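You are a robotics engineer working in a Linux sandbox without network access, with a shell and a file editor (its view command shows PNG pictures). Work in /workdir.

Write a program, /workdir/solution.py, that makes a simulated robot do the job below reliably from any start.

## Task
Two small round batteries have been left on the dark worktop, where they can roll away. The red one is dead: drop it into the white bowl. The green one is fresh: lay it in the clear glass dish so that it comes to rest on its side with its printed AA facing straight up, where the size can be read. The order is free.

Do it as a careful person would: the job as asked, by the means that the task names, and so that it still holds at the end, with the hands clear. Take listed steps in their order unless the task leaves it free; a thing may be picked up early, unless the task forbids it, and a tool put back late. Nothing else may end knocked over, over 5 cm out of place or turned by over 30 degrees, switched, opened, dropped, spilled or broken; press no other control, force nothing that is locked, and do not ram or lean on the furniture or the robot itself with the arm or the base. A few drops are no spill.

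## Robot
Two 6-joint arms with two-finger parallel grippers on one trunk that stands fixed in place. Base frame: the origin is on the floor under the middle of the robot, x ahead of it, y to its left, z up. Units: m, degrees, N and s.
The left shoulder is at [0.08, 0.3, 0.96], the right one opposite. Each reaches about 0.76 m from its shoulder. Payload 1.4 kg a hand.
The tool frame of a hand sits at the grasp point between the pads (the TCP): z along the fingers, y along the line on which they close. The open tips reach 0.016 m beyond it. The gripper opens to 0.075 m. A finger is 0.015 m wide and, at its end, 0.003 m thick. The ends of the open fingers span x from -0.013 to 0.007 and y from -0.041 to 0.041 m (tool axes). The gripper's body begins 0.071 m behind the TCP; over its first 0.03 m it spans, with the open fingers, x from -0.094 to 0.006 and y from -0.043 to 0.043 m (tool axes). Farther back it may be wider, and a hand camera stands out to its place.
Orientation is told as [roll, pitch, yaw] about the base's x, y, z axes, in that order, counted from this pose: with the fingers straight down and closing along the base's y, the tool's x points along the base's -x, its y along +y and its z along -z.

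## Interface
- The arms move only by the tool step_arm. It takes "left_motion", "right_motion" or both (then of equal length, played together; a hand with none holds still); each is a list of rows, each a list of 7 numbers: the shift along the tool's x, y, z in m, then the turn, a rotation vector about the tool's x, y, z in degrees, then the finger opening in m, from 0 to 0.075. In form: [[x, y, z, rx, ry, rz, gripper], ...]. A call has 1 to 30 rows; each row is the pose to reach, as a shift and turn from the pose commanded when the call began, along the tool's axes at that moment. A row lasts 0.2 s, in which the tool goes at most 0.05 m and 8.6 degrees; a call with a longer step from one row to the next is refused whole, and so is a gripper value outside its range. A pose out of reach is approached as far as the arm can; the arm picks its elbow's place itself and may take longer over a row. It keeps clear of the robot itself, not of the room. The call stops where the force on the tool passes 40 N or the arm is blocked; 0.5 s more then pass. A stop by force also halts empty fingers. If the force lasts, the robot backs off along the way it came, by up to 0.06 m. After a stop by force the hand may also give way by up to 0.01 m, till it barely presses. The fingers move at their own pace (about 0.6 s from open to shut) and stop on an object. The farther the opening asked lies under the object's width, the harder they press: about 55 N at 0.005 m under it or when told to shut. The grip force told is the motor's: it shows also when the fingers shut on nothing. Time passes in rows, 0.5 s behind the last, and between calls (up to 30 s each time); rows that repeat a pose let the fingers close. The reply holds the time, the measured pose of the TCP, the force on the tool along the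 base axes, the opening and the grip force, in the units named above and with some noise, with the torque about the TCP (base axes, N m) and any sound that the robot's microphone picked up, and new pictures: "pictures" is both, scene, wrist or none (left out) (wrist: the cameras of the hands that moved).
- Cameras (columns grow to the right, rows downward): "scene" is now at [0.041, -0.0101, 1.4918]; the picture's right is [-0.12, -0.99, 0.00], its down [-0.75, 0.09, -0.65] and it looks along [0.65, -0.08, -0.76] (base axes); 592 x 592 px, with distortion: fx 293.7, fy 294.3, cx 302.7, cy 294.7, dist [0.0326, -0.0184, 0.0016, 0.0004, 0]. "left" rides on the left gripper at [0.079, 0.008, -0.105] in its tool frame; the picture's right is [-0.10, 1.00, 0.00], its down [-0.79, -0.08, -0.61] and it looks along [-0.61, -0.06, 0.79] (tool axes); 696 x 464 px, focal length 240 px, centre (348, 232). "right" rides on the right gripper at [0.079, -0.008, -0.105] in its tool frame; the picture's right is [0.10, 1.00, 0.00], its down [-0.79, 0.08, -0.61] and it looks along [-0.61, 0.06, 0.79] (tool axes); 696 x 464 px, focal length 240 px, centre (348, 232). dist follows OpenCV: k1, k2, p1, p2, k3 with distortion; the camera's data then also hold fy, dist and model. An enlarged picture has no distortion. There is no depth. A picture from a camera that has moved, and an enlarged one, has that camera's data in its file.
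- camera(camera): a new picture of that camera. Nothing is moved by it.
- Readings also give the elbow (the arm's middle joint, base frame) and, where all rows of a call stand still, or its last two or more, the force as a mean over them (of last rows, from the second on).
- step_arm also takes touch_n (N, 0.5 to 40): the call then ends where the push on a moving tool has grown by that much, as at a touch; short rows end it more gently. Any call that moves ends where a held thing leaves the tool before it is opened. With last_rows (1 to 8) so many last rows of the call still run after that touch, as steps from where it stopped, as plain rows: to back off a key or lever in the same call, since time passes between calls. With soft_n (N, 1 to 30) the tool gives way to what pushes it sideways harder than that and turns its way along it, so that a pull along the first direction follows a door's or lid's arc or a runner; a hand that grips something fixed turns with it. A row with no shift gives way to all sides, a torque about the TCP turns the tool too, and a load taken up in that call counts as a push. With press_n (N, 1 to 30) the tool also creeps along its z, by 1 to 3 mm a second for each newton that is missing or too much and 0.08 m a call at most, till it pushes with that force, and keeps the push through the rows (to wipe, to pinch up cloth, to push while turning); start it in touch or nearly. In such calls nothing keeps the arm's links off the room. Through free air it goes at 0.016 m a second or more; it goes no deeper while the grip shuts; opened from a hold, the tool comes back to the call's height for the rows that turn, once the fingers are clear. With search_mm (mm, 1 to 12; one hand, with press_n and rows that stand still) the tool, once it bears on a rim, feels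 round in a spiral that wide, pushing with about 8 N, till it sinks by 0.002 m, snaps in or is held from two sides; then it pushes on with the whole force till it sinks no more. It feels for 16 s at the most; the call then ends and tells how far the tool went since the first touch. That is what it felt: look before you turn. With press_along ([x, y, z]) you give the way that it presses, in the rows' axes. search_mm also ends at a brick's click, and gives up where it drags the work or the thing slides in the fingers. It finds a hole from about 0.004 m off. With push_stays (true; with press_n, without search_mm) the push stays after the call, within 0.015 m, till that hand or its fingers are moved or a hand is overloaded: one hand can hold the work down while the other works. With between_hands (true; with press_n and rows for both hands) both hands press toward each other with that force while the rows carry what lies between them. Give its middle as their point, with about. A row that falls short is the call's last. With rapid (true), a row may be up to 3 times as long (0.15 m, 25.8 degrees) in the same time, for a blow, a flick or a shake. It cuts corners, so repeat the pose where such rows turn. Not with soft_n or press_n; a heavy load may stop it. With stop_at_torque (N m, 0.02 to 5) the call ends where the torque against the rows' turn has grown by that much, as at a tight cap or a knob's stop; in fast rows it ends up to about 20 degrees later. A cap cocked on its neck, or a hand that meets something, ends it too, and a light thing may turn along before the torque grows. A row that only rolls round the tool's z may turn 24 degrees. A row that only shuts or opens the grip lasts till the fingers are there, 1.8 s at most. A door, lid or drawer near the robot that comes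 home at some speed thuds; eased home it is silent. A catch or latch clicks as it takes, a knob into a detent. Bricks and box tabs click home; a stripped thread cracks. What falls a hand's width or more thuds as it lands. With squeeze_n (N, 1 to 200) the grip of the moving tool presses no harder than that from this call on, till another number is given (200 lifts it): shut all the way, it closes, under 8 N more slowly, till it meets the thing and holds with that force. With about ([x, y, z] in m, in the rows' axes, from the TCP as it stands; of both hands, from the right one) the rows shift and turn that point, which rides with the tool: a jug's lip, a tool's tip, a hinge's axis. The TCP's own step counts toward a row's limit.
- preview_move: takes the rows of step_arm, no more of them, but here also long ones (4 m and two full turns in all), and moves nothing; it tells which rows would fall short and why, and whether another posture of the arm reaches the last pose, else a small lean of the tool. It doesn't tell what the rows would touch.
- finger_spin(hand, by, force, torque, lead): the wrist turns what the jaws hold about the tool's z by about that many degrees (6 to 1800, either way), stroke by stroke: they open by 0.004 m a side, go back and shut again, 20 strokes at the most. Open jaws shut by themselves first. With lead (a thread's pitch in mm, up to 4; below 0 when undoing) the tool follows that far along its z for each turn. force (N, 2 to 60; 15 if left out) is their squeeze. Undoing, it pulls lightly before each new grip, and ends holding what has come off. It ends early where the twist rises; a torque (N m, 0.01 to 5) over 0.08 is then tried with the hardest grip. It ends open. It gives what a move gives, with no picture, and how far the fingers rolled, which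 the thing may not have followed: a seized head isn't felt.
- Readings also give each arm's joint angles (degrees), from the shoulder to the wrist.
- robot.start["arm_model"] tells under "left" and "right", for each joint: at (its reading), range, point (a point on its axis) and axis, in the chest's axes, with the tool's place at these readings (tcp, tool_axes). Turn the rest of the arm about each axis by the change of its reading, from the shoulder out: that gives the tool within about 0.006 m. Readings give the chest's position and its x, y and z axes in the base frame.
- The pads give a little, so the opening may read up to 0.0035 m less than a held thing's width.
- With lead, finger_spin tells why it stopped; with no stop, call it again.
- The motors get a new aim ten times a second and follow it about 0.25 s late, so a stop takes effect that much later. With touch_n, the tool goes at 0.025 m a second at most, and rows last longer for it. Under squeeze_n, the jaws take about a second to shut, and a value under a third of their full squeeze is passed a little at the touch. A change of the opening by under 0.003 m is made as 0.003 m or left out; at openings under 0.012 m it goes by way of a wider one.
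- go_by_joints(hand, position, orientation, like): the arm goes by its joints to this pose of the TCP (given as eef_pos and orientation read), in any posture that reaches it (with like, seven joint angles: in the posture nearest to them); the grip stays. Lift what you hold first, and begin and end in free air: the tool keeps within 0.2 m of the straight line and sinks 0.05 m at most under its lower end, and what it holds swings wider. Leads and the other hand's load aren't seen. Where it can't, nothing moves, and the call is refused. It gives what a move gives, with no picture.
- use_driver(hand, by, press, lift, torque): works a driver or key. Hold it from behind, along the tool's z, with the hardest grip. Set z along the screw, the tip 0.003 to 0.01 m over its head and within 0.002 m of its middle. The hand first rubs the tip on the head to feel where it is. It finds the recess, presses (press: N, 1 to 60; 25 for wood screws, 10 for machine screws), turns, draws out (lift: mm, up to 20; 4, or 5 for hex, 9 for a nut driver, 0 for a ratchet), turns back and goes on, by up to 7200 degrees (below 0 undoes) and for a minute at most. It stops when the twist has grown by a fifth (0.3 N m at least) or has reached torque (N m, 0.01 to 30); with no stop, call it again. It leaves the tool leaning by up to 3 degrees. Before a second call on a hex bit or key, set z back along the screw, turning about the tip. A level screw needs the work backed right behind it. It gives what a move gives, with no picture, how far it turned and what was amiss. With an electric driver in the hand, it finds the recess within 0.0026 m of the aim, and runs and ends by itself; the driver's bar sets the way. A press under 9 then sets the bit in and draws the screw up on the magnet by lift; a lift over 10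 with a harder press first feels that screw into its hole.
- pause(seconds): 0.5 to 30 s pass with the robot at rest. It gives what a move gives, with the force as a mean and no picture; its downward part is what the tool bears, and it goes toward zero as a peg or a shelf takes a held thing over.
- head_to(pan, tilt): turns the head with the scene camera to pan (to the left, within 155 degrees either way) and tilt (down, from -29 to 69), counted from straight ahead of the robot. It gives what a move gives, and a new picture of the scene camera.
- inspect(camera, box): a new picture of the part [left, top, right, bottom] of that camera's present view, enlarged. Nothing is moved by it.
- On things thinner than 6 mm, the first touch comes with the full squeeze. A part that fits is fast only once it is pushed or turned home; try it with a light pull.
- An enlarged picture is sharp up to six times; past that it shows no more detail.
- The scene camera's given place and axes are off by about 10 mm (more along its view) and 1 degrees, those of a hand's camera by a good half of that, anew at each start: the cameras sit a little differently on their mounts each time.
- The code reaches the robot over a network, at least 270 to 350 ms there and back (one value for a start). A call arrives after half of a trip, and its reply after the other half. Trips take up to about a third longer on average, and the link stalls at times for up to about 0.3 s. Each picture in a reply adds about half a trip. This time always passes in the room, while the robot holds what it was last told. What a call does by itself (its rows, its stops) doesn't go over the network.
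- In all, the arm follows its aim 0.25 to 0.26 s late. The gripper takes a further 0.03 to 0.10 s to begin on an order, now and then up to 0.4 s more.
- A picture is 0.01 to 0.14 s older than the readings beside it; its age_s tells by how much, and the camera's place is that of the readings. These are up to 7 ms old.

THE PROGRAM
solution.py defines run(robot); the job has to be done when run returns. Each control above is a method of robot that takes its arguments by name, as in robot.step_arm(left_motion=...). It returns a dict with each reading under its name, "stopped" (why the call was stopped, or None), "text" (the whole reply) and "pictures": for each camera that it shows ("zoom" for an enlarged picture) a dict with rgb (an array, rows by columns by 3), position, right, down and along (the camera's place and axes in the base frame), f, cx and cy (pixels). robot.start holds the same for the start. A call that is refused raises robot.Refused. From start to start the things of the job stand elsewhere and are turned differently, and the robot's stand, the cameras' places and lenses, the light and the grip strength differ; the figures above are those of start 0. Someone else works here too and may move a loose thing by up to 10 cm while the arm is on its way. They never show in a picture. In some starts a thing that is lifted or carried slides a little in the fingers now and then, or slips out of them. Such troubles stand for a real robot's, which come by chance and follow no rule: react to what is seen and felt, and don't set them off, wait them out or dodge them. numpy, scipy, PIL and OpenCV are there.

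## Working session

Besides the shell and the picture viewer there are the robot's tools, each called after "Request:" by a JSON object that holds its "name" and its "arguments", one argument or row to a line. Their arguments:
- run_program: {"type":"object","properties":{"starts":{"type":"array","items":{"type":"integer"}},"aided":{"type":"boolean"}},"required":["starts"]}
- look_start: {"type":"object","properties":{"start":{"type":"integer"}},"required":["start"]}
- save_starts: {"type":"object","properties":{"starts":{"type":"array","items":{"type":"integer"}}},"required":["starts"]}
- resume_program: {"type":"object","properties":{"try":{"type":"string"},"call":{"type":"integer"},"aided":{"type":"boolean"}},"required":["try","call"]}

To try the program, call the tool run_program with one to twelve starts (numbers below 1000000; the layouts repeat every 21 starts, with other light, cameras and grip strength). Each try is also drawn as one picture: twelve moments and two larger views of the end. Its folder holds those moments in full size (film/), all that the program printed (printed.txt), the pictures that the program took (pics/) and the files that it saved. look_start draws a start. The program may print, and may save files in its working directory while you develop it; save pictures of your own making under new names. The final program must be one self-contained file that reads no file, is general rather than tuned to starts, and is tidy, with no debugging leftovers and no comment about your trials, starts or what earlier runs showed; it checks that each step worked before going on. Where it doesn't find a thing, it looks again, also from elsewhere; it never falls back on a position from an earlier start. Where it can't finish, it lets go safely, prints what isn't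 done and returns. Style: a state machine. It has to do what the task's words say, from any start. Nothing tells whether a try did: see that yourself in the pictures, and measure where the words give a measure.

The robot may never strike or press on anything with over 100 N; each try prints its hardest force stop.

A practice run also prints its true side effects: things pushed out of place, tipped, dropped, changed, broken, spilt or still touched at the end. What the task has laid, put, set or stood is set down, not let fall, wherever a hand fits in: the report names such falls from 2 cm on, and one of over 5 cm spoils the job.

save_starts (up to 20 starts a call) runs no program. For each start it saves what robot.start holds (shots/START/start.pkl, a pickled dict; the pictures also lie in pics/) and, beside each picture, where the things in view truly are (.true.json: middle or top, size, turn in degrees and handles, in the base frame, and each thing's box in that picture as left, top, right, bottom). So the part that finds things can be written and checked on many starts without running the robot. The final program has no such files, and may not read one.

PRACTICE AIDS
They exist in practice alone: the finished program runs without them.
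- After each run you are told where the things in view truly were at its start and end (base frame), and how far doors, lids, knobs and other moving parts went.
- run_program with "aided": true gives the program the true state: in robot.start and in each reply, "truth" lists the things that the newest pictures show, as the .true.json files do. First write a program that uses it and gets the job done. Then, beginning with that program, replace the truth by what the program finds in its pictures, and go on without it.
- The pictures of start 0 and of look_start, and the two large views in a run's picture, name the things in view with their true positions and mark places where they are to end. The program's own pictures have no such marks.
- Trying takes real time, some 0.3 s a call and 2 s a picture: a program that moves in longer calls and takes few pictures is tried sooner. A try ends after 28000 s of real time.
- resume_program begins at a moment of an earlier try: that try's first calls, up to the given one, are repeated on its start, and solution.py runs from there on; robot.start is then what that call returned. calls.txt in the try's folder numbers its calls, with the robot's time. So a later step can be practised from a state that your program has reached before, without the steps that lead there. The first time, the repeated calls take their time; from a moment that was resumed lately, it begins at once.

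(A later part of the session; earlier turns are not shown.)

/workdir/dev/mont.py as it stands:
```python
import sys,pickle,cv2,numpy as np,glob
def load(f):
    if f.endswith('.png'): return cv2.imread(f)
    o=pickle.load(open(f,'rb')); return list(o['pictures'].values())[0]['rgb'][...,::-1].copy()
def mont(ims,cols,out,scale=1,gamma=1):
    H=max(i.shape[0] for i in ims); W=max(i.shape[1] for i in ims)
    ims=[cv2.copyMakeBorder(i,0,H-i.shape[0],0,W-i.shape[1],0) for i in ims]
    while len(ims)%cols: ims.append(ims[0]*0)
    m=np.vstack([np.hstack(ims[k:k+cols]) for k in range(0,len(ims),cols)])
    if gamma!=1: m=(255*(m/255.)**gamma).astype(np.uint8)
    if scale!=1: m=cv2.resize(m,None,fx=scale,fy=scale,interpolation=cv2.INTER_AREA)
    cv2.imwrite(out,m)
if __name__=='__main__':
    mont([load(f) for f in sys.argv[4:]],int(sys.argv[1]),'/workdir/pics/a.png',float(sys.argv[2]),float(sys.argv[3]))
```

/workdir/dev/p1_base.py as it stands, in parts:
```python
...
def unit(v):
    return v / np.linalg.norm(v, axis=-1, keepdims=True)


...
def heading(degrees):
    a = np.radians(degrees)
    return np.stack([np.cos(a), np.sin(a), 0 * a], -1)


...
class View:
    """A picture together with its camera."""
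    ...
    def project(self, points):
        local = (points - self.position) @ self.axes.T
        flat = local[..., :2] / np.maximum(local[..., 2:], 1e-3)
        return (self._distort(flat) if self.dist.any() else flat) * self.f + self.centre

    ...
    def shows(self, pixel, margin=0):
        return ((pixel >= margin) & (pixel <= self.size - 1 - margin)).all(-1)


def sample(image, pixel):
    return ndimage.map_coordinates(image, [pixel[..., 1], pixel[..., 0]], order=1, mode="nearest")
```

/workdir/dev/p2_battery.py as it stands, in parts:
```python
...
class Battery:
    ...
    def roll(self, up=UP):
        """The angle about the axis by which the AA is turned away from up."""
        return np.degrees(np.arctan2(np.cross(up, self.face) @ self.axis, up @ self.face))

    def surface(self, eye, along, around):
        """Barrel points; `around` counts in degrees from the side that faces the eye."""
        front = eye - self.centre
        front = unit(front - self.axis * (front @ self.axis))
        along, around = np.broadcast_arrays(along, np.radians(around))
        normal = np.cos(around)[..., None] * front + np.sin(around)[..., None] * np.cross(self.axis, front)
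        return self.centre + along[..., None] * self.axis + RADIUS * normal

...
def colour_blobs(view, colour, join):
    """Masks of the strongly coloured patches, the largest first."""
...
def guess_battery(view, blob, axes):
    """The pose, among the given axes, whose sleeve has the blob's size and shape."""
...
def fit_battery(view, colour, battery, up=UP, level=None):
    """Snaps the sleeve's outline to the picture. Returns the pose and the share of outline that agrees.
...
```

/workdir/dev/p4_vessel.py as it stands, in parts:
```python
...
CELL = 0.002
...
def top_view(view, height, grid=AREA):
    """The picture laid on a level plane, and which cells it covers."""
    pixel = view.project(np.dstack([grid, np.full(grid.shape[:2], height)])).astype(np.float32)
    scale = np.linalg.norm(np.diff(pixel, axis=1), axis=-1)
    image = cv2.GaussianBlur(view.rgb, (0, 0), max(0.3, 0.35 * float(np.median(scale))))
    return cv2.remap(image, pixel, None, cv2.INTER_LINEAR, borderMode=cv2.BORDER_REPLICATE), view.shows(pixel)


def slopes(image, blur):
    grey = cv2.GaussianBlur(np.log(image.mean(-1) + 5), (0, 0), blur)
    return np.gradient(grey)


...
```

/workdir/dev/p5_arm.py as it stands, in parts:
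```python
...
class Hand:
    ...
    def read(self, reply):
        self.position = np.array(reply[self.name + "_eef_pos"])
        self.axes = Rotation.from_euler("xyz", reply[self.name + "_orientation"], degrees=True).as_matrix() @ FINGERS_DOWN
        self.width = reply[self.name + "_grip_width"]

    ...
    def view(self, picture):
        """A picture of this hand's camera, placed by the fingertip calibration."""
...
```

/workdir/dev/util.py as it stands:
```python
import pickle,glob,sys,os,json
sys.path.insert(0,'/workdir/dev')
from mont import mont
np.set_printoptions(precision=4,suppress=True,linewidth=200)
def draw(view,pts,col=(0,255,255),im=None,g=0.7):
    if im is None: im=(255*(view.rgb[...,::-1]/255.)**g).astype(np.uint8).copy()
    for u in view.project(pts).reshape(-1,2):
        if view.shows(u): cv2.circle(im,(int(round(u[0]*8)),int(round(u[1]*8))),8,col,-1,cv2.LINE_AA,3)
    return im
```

View /workdir/pics/a.png

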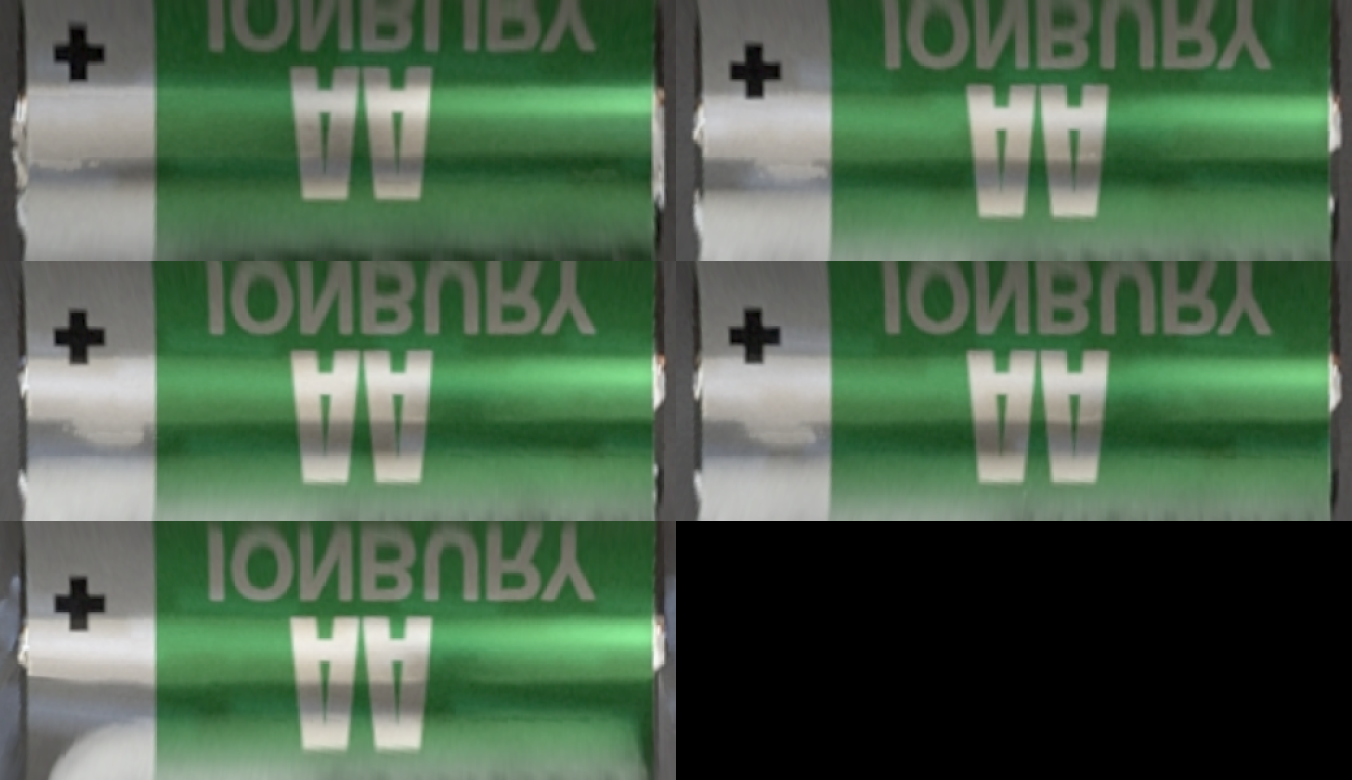

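```bash
cd /workdir; cat > /tmp/unw2.py <<'EOF'
exec(open('/workdir/dev/p1_base.py').read()); exec(open('/workdir/dev/p2_battery.py').read()); exec(open('/workdir/dev/util.py').read())
ims=[]
for f in sorted(glob.glob('/workdir/runs/004_start*/00[12]_battery.pkl'))+sorted(glob.glob('/workdir/runs/005_start22/*z.pkl')):
    o=pickle.load(open(f,'rb')); v=View(o['pictures']['zoom'])
    bl=colour_blobs(v,'green',6)
    if not bl or bl[0].sum()<600: continue
    b,q=fit_battery(v,'green',guess_battery(v,bl[0],heading(np.arange(0,180,5.))),level=0.912 if '004' in f[:18] else None)
    if q<0.5: continue
    al,ar=np.meshgrid(np.arange(-0.026,0.026,0.0002),np.arange(-80,80,1.6))
    px=v.project(b.surface(v.position,al,ar)).astype(np.float32)
    ims.append(cv2.remap(v.rgb,px,None,cv2.INTER_LINEAR)[...,::-1].astype(np.uint8))
    front=v.position-b.centre; b.face=unit(front-b.axis*(front@b.axis)); print(f,round(b.roll()),round(q,2))
mont(ims,4,'/workdir/pics/a.png',1.3,0.7)
EOF
python3 /tmp/unw2.py
```

```text
/workdir/runs/004_start21/001_battery.pkl 44 0.8
/workdir/runs/004_start21/002_battery.pkl 44 0.86
/workdir/runs/004_start22/001_battery.pkl 40 0.88
/workdir/runs/004_start22/002_battery.pkl 40 0.91
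/workdir/runs/004_start23/001_battery.pkl 8 0.84
/workdir/runs/004_start23/002_battery.pkl 8 0.61
/workdir/runs/004_start24/001_battery.pkl -28 0.91
/workdir/runs/004_start24/002_battery.pkl -28 0.8
/workdir/runs/004_start25/001_battery.pkl 4 0.86
/workdir/runs/004_start25/002_battery.pkl 4 0.86
/workdir/runs/004_start26/001_battery.pkl -41 0.95
/workdir/runs/004_start26/002_battery.pkl -41 0.91
/workdir/runs/004_start27/001_battery.pkl -35 0.93
/workdir/runs/004_start27/002_battery.pkl -35 0.95
/workdir/runs/004_start28/001_battery.pkl 35 0.89
/workdir/runs/004_start28/002_battery.pkl 35 0.88
/workdir/runs/004_start29/001_battery.pkl -21 0.88
/workdir/runs/004_start29/002_battery.pkl -21 0.86
/workdir/runs/004_start30/001_battery.pkl 23 0.91
/workdir/runs/004_start30/002_battery.pkl 23 0.93
/workdir/runs/004_start31/001_battery.pkl 40 0.91
/workdir/runs/005_start22/001_hoverz.pkl 41 0.79
/workdir/runs/005_start22/005_lowz.pkl 52 0.79
/workdir/runs/005_start22/007_downz.pkl 58 0.75
/workdir/runs/005_start22/009_shutz.pkl 59 0.75
/workdir/runs/005_start22/013_heldz.pkl 76 0.93
/workdir/runs/005_start22/015_freez.pkl 71 0.77
/workdir/runs/005_start22/017_endz.pkl 35 0.86
```

View /workdir/pics/a.png

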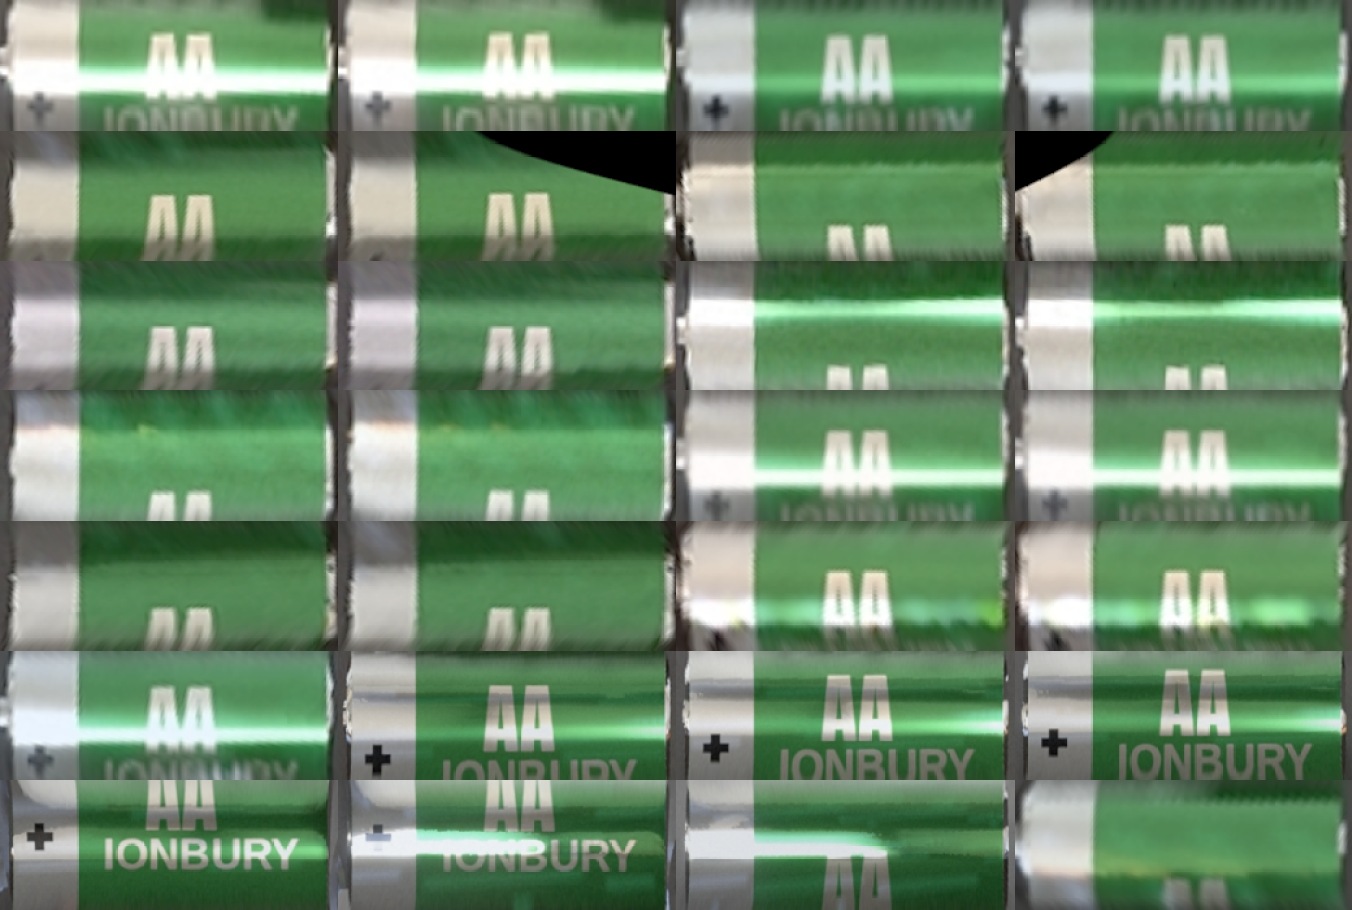

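```bash
cd /workdir; cat > dev/p3_label.py <<'EOF'


ALONG = np.arange(-0.013, 0.023, 0.0002)
AROUND = np.arange(-70, 71)


def label_pattern():
    """The white print on the unrolled sleeve: a row per degree, the AA's middle in row 180."""
    sheet = np.zeros((360, len(ALONG)), np.float32)

    def fill(corners, value):
        points = [((0.001 * mm - ALONG[0]) / 0.0002, 180 + degrees) for mm, degrees in corners]
        cv2.fillPoly(sheet, [np.int32(np.round(8 * np.array(points)))], value, shift=3)

    for middle in (-1.0, 4.6):
        fill([(middle - 2.6, 40), (middle - 1.6, -40), (middle + 1.6, -40), (middle + 2.6, 40)], 1)
        fill([(middle - 0.35, 14), (middle, -22), (middle + 0.35, 14)], 0)
        fill([(middle - 0.55, 40), (middle - 0.45, 29), (middle + 0.45, 29), (middle + 0.55, 40)], 0)
    spans = (-9.9, -8.9), (-8.2, -3.5), (-2.9, 0.9), (1.8, 5.9), (6.6, 10.5), (11.4, 15.4), (15.4, 19.8)
    for letter, span in zip("IONBURY", spans):
        glyph = cv2.putText(np.zeros((90, 90), np.uint8), letter, (10, 70), cv2.FONT_HERSHEY_SIMPLEX, 2, 1, 9)
        left, top, width, height = cv2.boundingRect(glyph)
        first, last = np.searchsorted(ALONG, 0.001 * np.array(span))
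        sheet[231:270, first:last] = cv2.resize(np.float32(glyph[top:top + height, left:left + width]),
                                                (int(last - first), 39), interpolation=cv2.INTER_AREA)
    return sheet


def lettering(sheet):
    """Keeps what changes along the barrel within a few millimetres, as print does and highlights do not."""
    return ndimage.gaussian_filter(sheet, (1.5, 1.5)) - ndimage.gaussian_filter(sheet, (1.5, 20))


LABEL = lettering(label_pattern())


def read_label(view, battery):
    """The direction in which the AA faces, and whether any print was seen.

    With no print in sight, the direction is the middle of those that would hide it.
    """
    pixel = view.project(battery.surface(view.position, ALONG, AROUND[:, None]))
    red, green = (sample(view.rgb[..., k], pixel) for k in (0, 1))
    greenness = np.clip((green - red) / (green + 10), 0, 1)
    plain = ndimage.gaussian_filter(np.percentile(greenness, 80, axis=1), 2)[:, None]
    weight = np.cos(np.radians(AROUND))[:, None] ** 2 * view.shows(pixel)
    seen = -lettering(greenness)
    angles = np.arange(-180, 180)
    expected = 0.8 * plain * LABEL[(180 + AROUND - angles[:, None]) % 360]
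    gain = (weight * expected * (2 * seen - expected)).sum((1, 2)) / (weight * plain ** 2).sum()
    printed = gain.max() > 0.0006
    angle = angles[gain.argmax()] if printed else 155.0
    if VERBOSE: print("label", angle, gain.max())  # DEV
    return unit(battery.surface(view.position, np.array(0.0), angle) - battery.centre), printed
EOF
cat > /tmp/unw3.py <<'EOF'
VERBOSE=True
for n in ('p1_base','p2_battery','p3_label','util'): exec(open(f'/workdir/dev/{n}.py').read())
ims=[]
for f in sorted(glob.glob('/workdir/runs/004_start*/001_battery.pkl'))+sorted(glob.glob('/workdir/runs/005_start22/*z.pkl'))+sorted(glob.glob('/workdir/runs/00[89]*/*.pkl')):
    o=pickle.load(open(f,'rb')); v=View(o['pictures']['zoom'] if 'pictures' in o else o)
    bl=colour_blobs(v,'green',6)
    if not bl or bl[0].sum()<600: continue
    b,q=fit_battery(v,'green',guess_battery(v,bl[0],heading(np.arange(0,180,5.))),level=0.912 if '004' in f[:18] else None)
    if q<0.5: continue
    b.face,p=read_label(v,b); print('   ',f[14:],round(b.roll(),1),p,round(q,2))
cv2.imwrite('/workdir/pics/a.png',cv2.resize(label_pattern()*255,None,fx=3,fy=2))
EOF
python3 /tmp/unw3.py | paste - -
```

```text
label 2 0.021310992660171776	    004_start21/001_battery.pkl 46.1 True 0.8
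label 4 0.021676364665572462	    004_start22/001_battery.pkl 44.0 True 0.88
label 39 0.020452600836012146	    004_start23/001_battery.pkl 47.1 True 0.84
label 76 0.004748254942751522	    004_start24/001_battery.pkl 48.0 True 0.91
label 41 0.01768908177664036	    004_start25/001_battery.pkl 45.0 True 0.86
label 89 0.0018425806714537842	    004_start26/001_battery.pkl 48.1 True 0.95
label 84 0.0026580873296862045	    004_start27/001_battery.pkl 49.3 True 0.93
label 10 0.022343934360502703	    004_start28/001_battery.pkl 45.5 True 0.89
label 68 0.006999362700941149	    004_start29/001_battery.pkl 46.7 True 0.88
label 22 0.02570514189376862	    004_start30/001_battery.pkl 45.1 True 0.91
label 6 0.0188016730772828	    004_start31/001_battery.pkl 46.2 True 0.91
label 3 0.041982890138373564	    005_start22/001_hoverz.pkl 43.6 True 0.79
label -9 0.04530080762519021	    005_start22/005_lowz.pkl 43.2 True 0.79
label -16 0.04643197331087191	    005_start22/007_downz.pkl 42.1 True 0.75
label -60 0.039645066993106	    005_start22/009_shutz.pkl -0.9 True 0.75
label -58 0.02759698746861491	    005_start22/013_heldz.pkl 18.1 True 0.93
label 50 0.020729523810323645	    005_start22/015_freez.pkl 121.3 True 0.77
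label 82 0.003770013438521333	    005_start22/017_endz.pkl 117.1 True 0.86
label 155.0 1.0867421138213598e-08	    008_start43/001_servo.pkl 155.5 False 0.66
label 155.0 2.7039385960442593e-07	    008_start43/002_servo.pkl -153.2 False 0.98
label 155.0 2.4931041410189893e-07	    008_start43/003_servo.pkl -153.3 False 0.93
label 155.0 9.854369414601118e-09	    008_start43/004_shut.pkl -154.5 False 0.91
label -2 0.04377356348446363	    009_start22/000_servo.pkl 42.5 True 0.79
label -12 0.04588337183412424	    009_start22/001_servo.pkl 42.9 True 0.79
label -16 0.04629764404623572	    009_start22/002_servo.pkl 42.1 True 0.75
label -16 0.046804856669461485	    009_start22/003_servo.pkl 42.1 True 0.77
label -20 0.04746600852191404	    009_start22/004_shut.pkl 38.3 True 0.77
label 155.0 2.5943731592065288e-08	    009_start22/005_down.pkl -130.7 False 0.55[ WARN:0@30.086] global loadsave.cpp:1063 imwrite_ Unsupported depth image for selected encoder is fallbacked to CV_8U.
```

```bash
cd /workdir; cat > /tmp/top.py <<'EOF'
VERBOSE=True
for n in ('p1_base','p2_battery','p4_vessel','util'): exec(open(f'/workdir/dev/{n}.py').read())
ims=[]
for f in sorted(glob.glob('/workdir/runs/004_start*/000_scene.pkl'))[:11]:
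    o=pickle.load(open(f,'rb')); v=View(o['pictures']['scene'])
    im,_=top_view(v,0.905)
    im=(255*(im[::-1,::-1,::-1]/255)**0.6).astype(np.uint8).copy()
    for x in (0.3,0.4,0.5,0.6,0.7):
        r=int((0.86-x)/CELL); cv2.line(im,(0,r),(12,r),(0,255,255)); cv2.putText(im,str(x),(14,r+4),0,0.4,(0,255,255))
    ims.append(im)
mont(ims,3,'/workdir/pics/a.png',1,1)
EOF
python3 /tmp/top.py
```

```text
(no output)
```

View /workdir/pics/a.png

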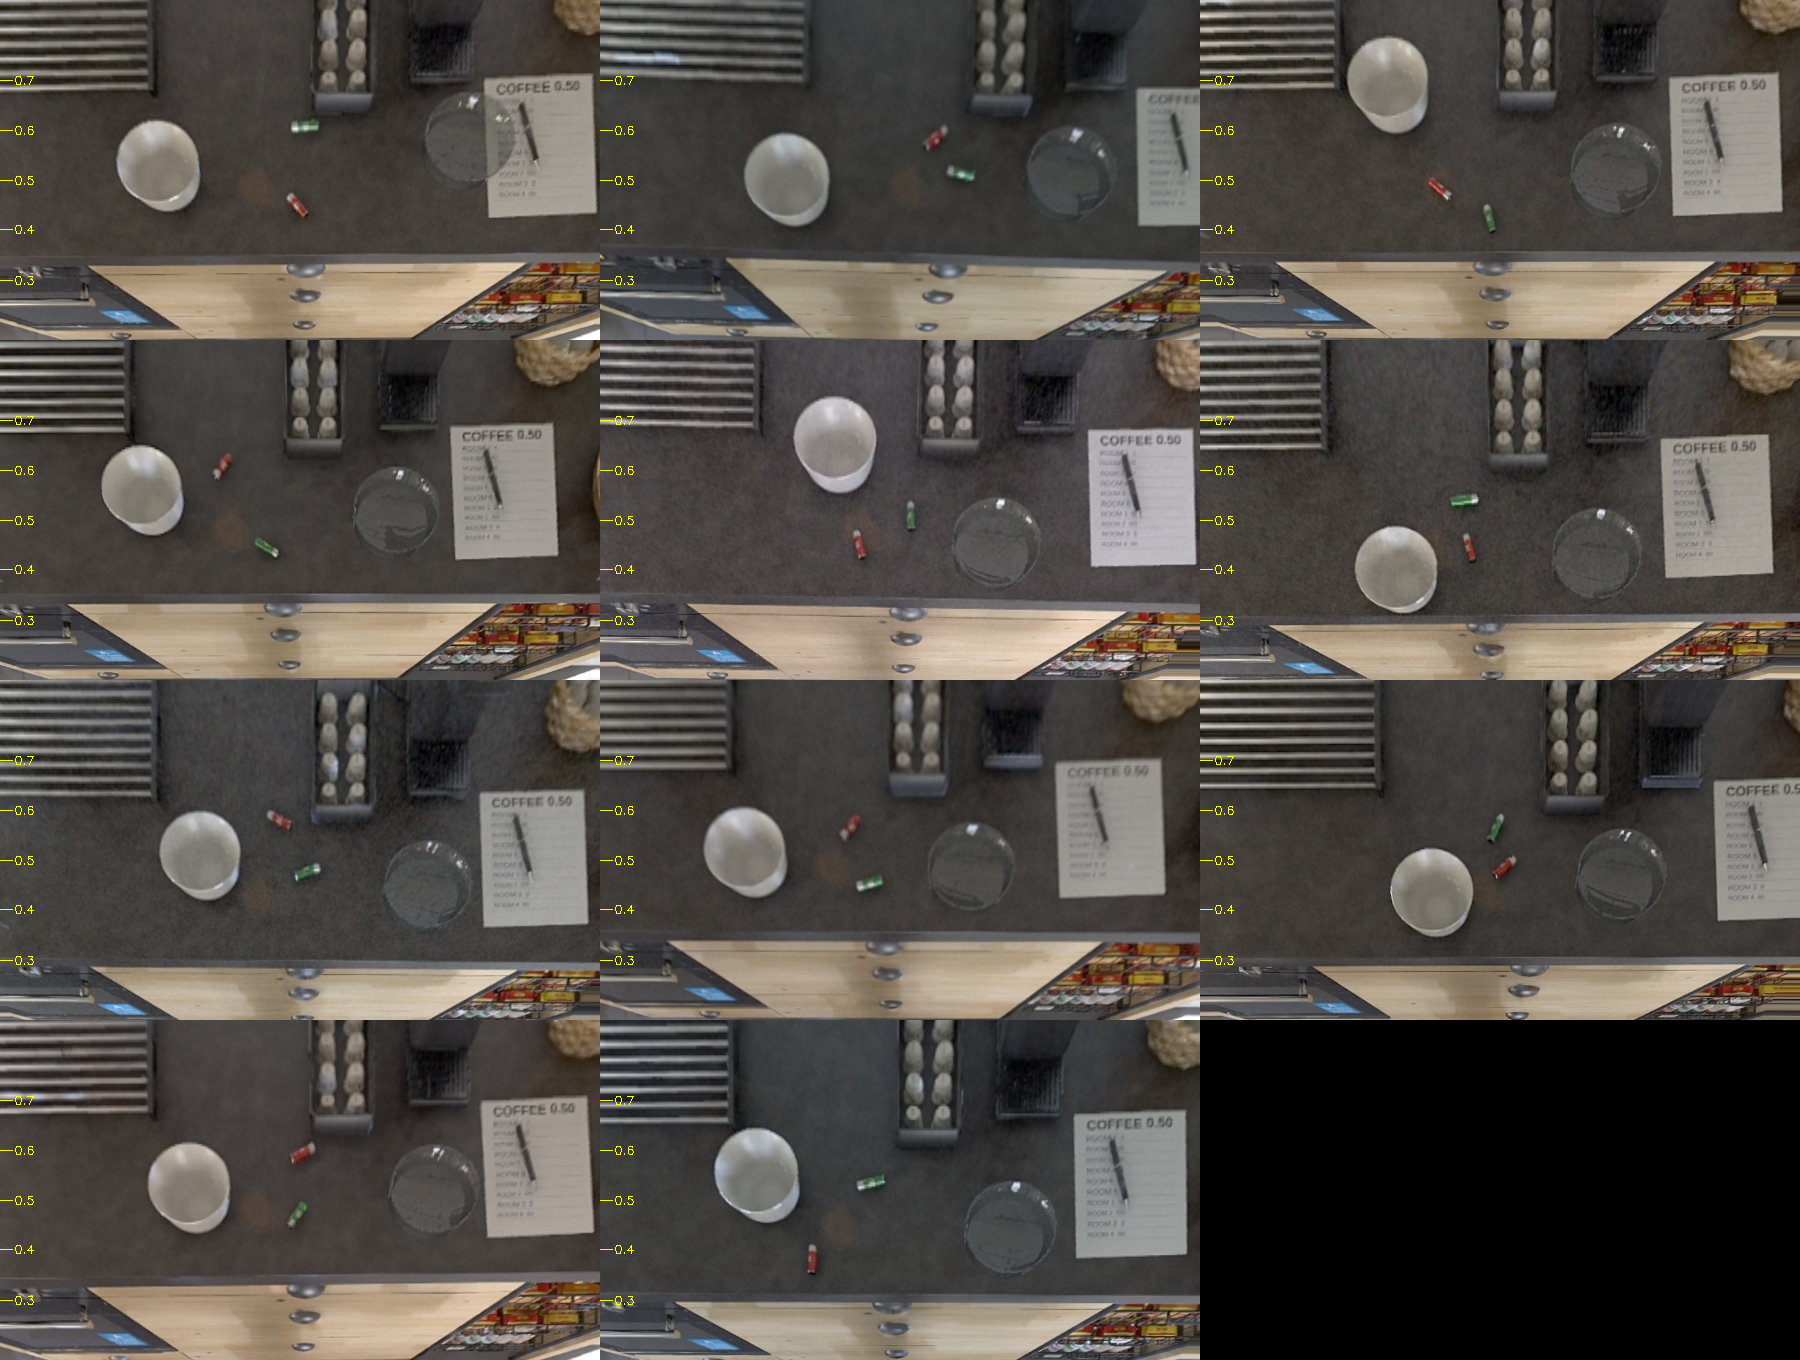

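```bash
cd /workdir; python3 - <<'EOF'
import json,glob
for f in sorted(glob.glob('shots/0/pics/*scene*.true.json')):
    for t in (lambda d: d if isinstance(d,list) else d.get('things',d))(json.load(open(f))): print(str(t)[:260])
EOF
cat > /tmp/top2.py <<'EOF'
VERBOSE=True
for n in ('p1_base','p2_battery','p4_vessel','util'): exec(open(f'/workdir/dev/{n}.py').read())
def disc(radius):
    return cv2.getStructuringElement(cv2.MORPH_ELLIPSE, (2 * int(round(radius / CELL)) + 1,) * 2)
def bare_worktop(view, worktop):
    image, seen = top_view(view, worktop)
    steep = np.hypot(*slopes(image, 1.5))
    grey = cv2.blur(image.mean(-1), (5, 5))
    dark = np.percentile(grey[seen], 35)
    plain = seen & (steep < max(0.012,3.5*np.median(steep[np.abs(grey/dark-1)<0.2]))) & (grey < 1.8 * dark) & (grey > 0.55 * dark)
    plain = cv2.morphologyEx(np.uint8(plain), cv2.MORPH_OPEN, disc(0.008))
    labels = cv2.connectedComponents(plain, connectivity=4)[1]
    print(dark,np.median(steep[np.abs(grey/dark-1)<0.2]))
    return labels == 1 + np.bincount(labels.ravel())[1:].argmax()
ims=[]
for f in sorted(glob.glob('/workdir/runs/004_start*/000_scene.pkl'))[:11]:
    o=pickle.load(open(f,'rb')); v=View(o['pictures']['scene'])
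    im,_=top_view(v,0.905); m=bare_worktop(v,0.905)
    im[m]=im[m]*[0.7,1,2]
    im=(255*(np.clip(im[::-1,::-1,::-1]/255,0,1))**0.6).astype(np.uint8).copy()
    ims.append(im)
mont(ims,3,'/workdir/pics/a.png',0.8,1)
EOF
python3 /tmp/top2.py
```

```text
{'name': 'aa battery', 'centre': [0.597, -0.011, 0.912], 'size': [0.05, 0.014, 0.015], 'yaw': -85.0, 'tilt': 0, 'foot_top_z': [0.905, 0.919], 'box': [273, 280, 291, 287]}
{'name': 'glass dish', 'top': [0.539, -0.312, 0.91], 'size': [0.091, 0.091], 'yaw': 112.0}
{'name': 'aa battery', 'centre': [0.443, 0.003, 0.912], 'size': [0.05, 0.014, 0.015], 'yaw': -140.0, 'tilt': 0, 'foot_top_z': [0.905, 0.919], 'box': [272, 322, 290, 338]}
{'name': 'bowl', 'top': [0.485, 0.251, 0.912], 'size': [0.061, 0.061], 'yaw': -5.0}
{'name': 'white breakfast bowl', 'centre': [0.485, 0.251, 0.936], 'size': [0.144, 0.14, 0.063], 'yaw': -5.0, 'tilt': 0, 'foot_top_z': [0.905, 0.968], 'box': [135, 289, 202, 345]}
{'name': 'glass dish', 'centre': [0.539, -0.312, 0.928], 'size': [0.164, 0.156, 0.046], 'yaw': 112.0, 'tilt': 0, 'foot_top_z': [0.905, 0.951], 'box': [367, 258, 417, 309]}
{'name': 'coffee tally sheet', 'centre': [0.56, -0.475, 0.905], 'corners': [[0.429, -0.585, 0.905], [0.699, -0.575, 0.905], [0.691, -0.365, 0.906], [0.421, -0.375, 0.905]], 'top_z': 0.906, 'own_corners': [[0.421, -0.375, 0.905], [0.429, -0.585, 0.905], [0.699,
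{'name': 'pen', 'centre': [0.578, -0.449, 0.909], 'size': [0.142, 0.012, 0.01], 'yaw': -165.0, 'tilt': 56, 'foot_top_z': [0.901, 0.917], 'box': [422, 258, 438, 270]}
{'name': 'oven temperature dial', 'centre': [0.369, 0.63, 0.805], 'handles': [[0.366, 0.63, 0.805]], 'moves': 'turns', 'axis': [1.0, 0.0, 0.0], 'pivot': [0.38, 0.63, 0.805], 'now': -0.0, 'shut_open': [0.0, 260.0], 'box': [5, 405, 31, 418]}
{'name': 'mild coffee pod', 'centre': [0.667, -0.112, 0.922], 'size': [0.039, 0.039, 0.026], 'yaw': 176.0, 'tilt': 0, 'foot_top_z': [0.909, 0.935], 'box': [308, 254, 321, 264]}
{'name': 'drip grid', 'centre': [0.723, -0.275, 0.925], 'size': [0.1, 0.085, 0.004], 'yaw': -90.0, 'tilt': 0, 'foot_top_z': [0.923, 0.927], 'box': [346, 232, 385, 254]}
{'name': 'red onion', 'centre': [0.497, -0.667, 0.963], 'size': [0.057, 0.057, 0.053], 'yaw': -50.0, 'tilt': 47, 'foot_top_z': [0.916, 1.01], 'box': [530, 263, 558, 285]}
{'name': 'cutlery drawer', 'centre': [0.618, -0.015, 0.792], 'handles': [[0.357, -0.015, 0.801]], 'moves': 'slides', 'axis': [-1.0, 0.0, 0.0], 'now': 0.0, 'shut_open': [0.0, 0.44], 'box': [81, 353, 485, 405]}
{'name': 'mild coffee pod', 'centre': [0.666, -0.057, 0.922], 'size': [0.039, 0.039, 0.026], 'yaw': 178.0, 'tilt': 0, 'foot_top_z': [0.909, 0.935], 'box': [289, 256, 303, 266]}
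{'name': 'red onion', 'centre': [0.464, -0.712, 0.947], 'size': [0.063, 0.063, 0.058], 'yaw': 155.0, 'tilt': 40, 'foot_top_z': [0.898, 0.996], 'box': [549, 273, 582, 292]}
24.534313 0.012766176
20.98704 0.011460818
24.47623 0.014747811
24.209618 0.012154564
30.087456 0.016568726
24.841215 0.019877553
25.097578 0.018055806
22.693838 0.013545417
21.497784 0.0140753435
25.891283 0.010853295
22.719479 0.012108866
```

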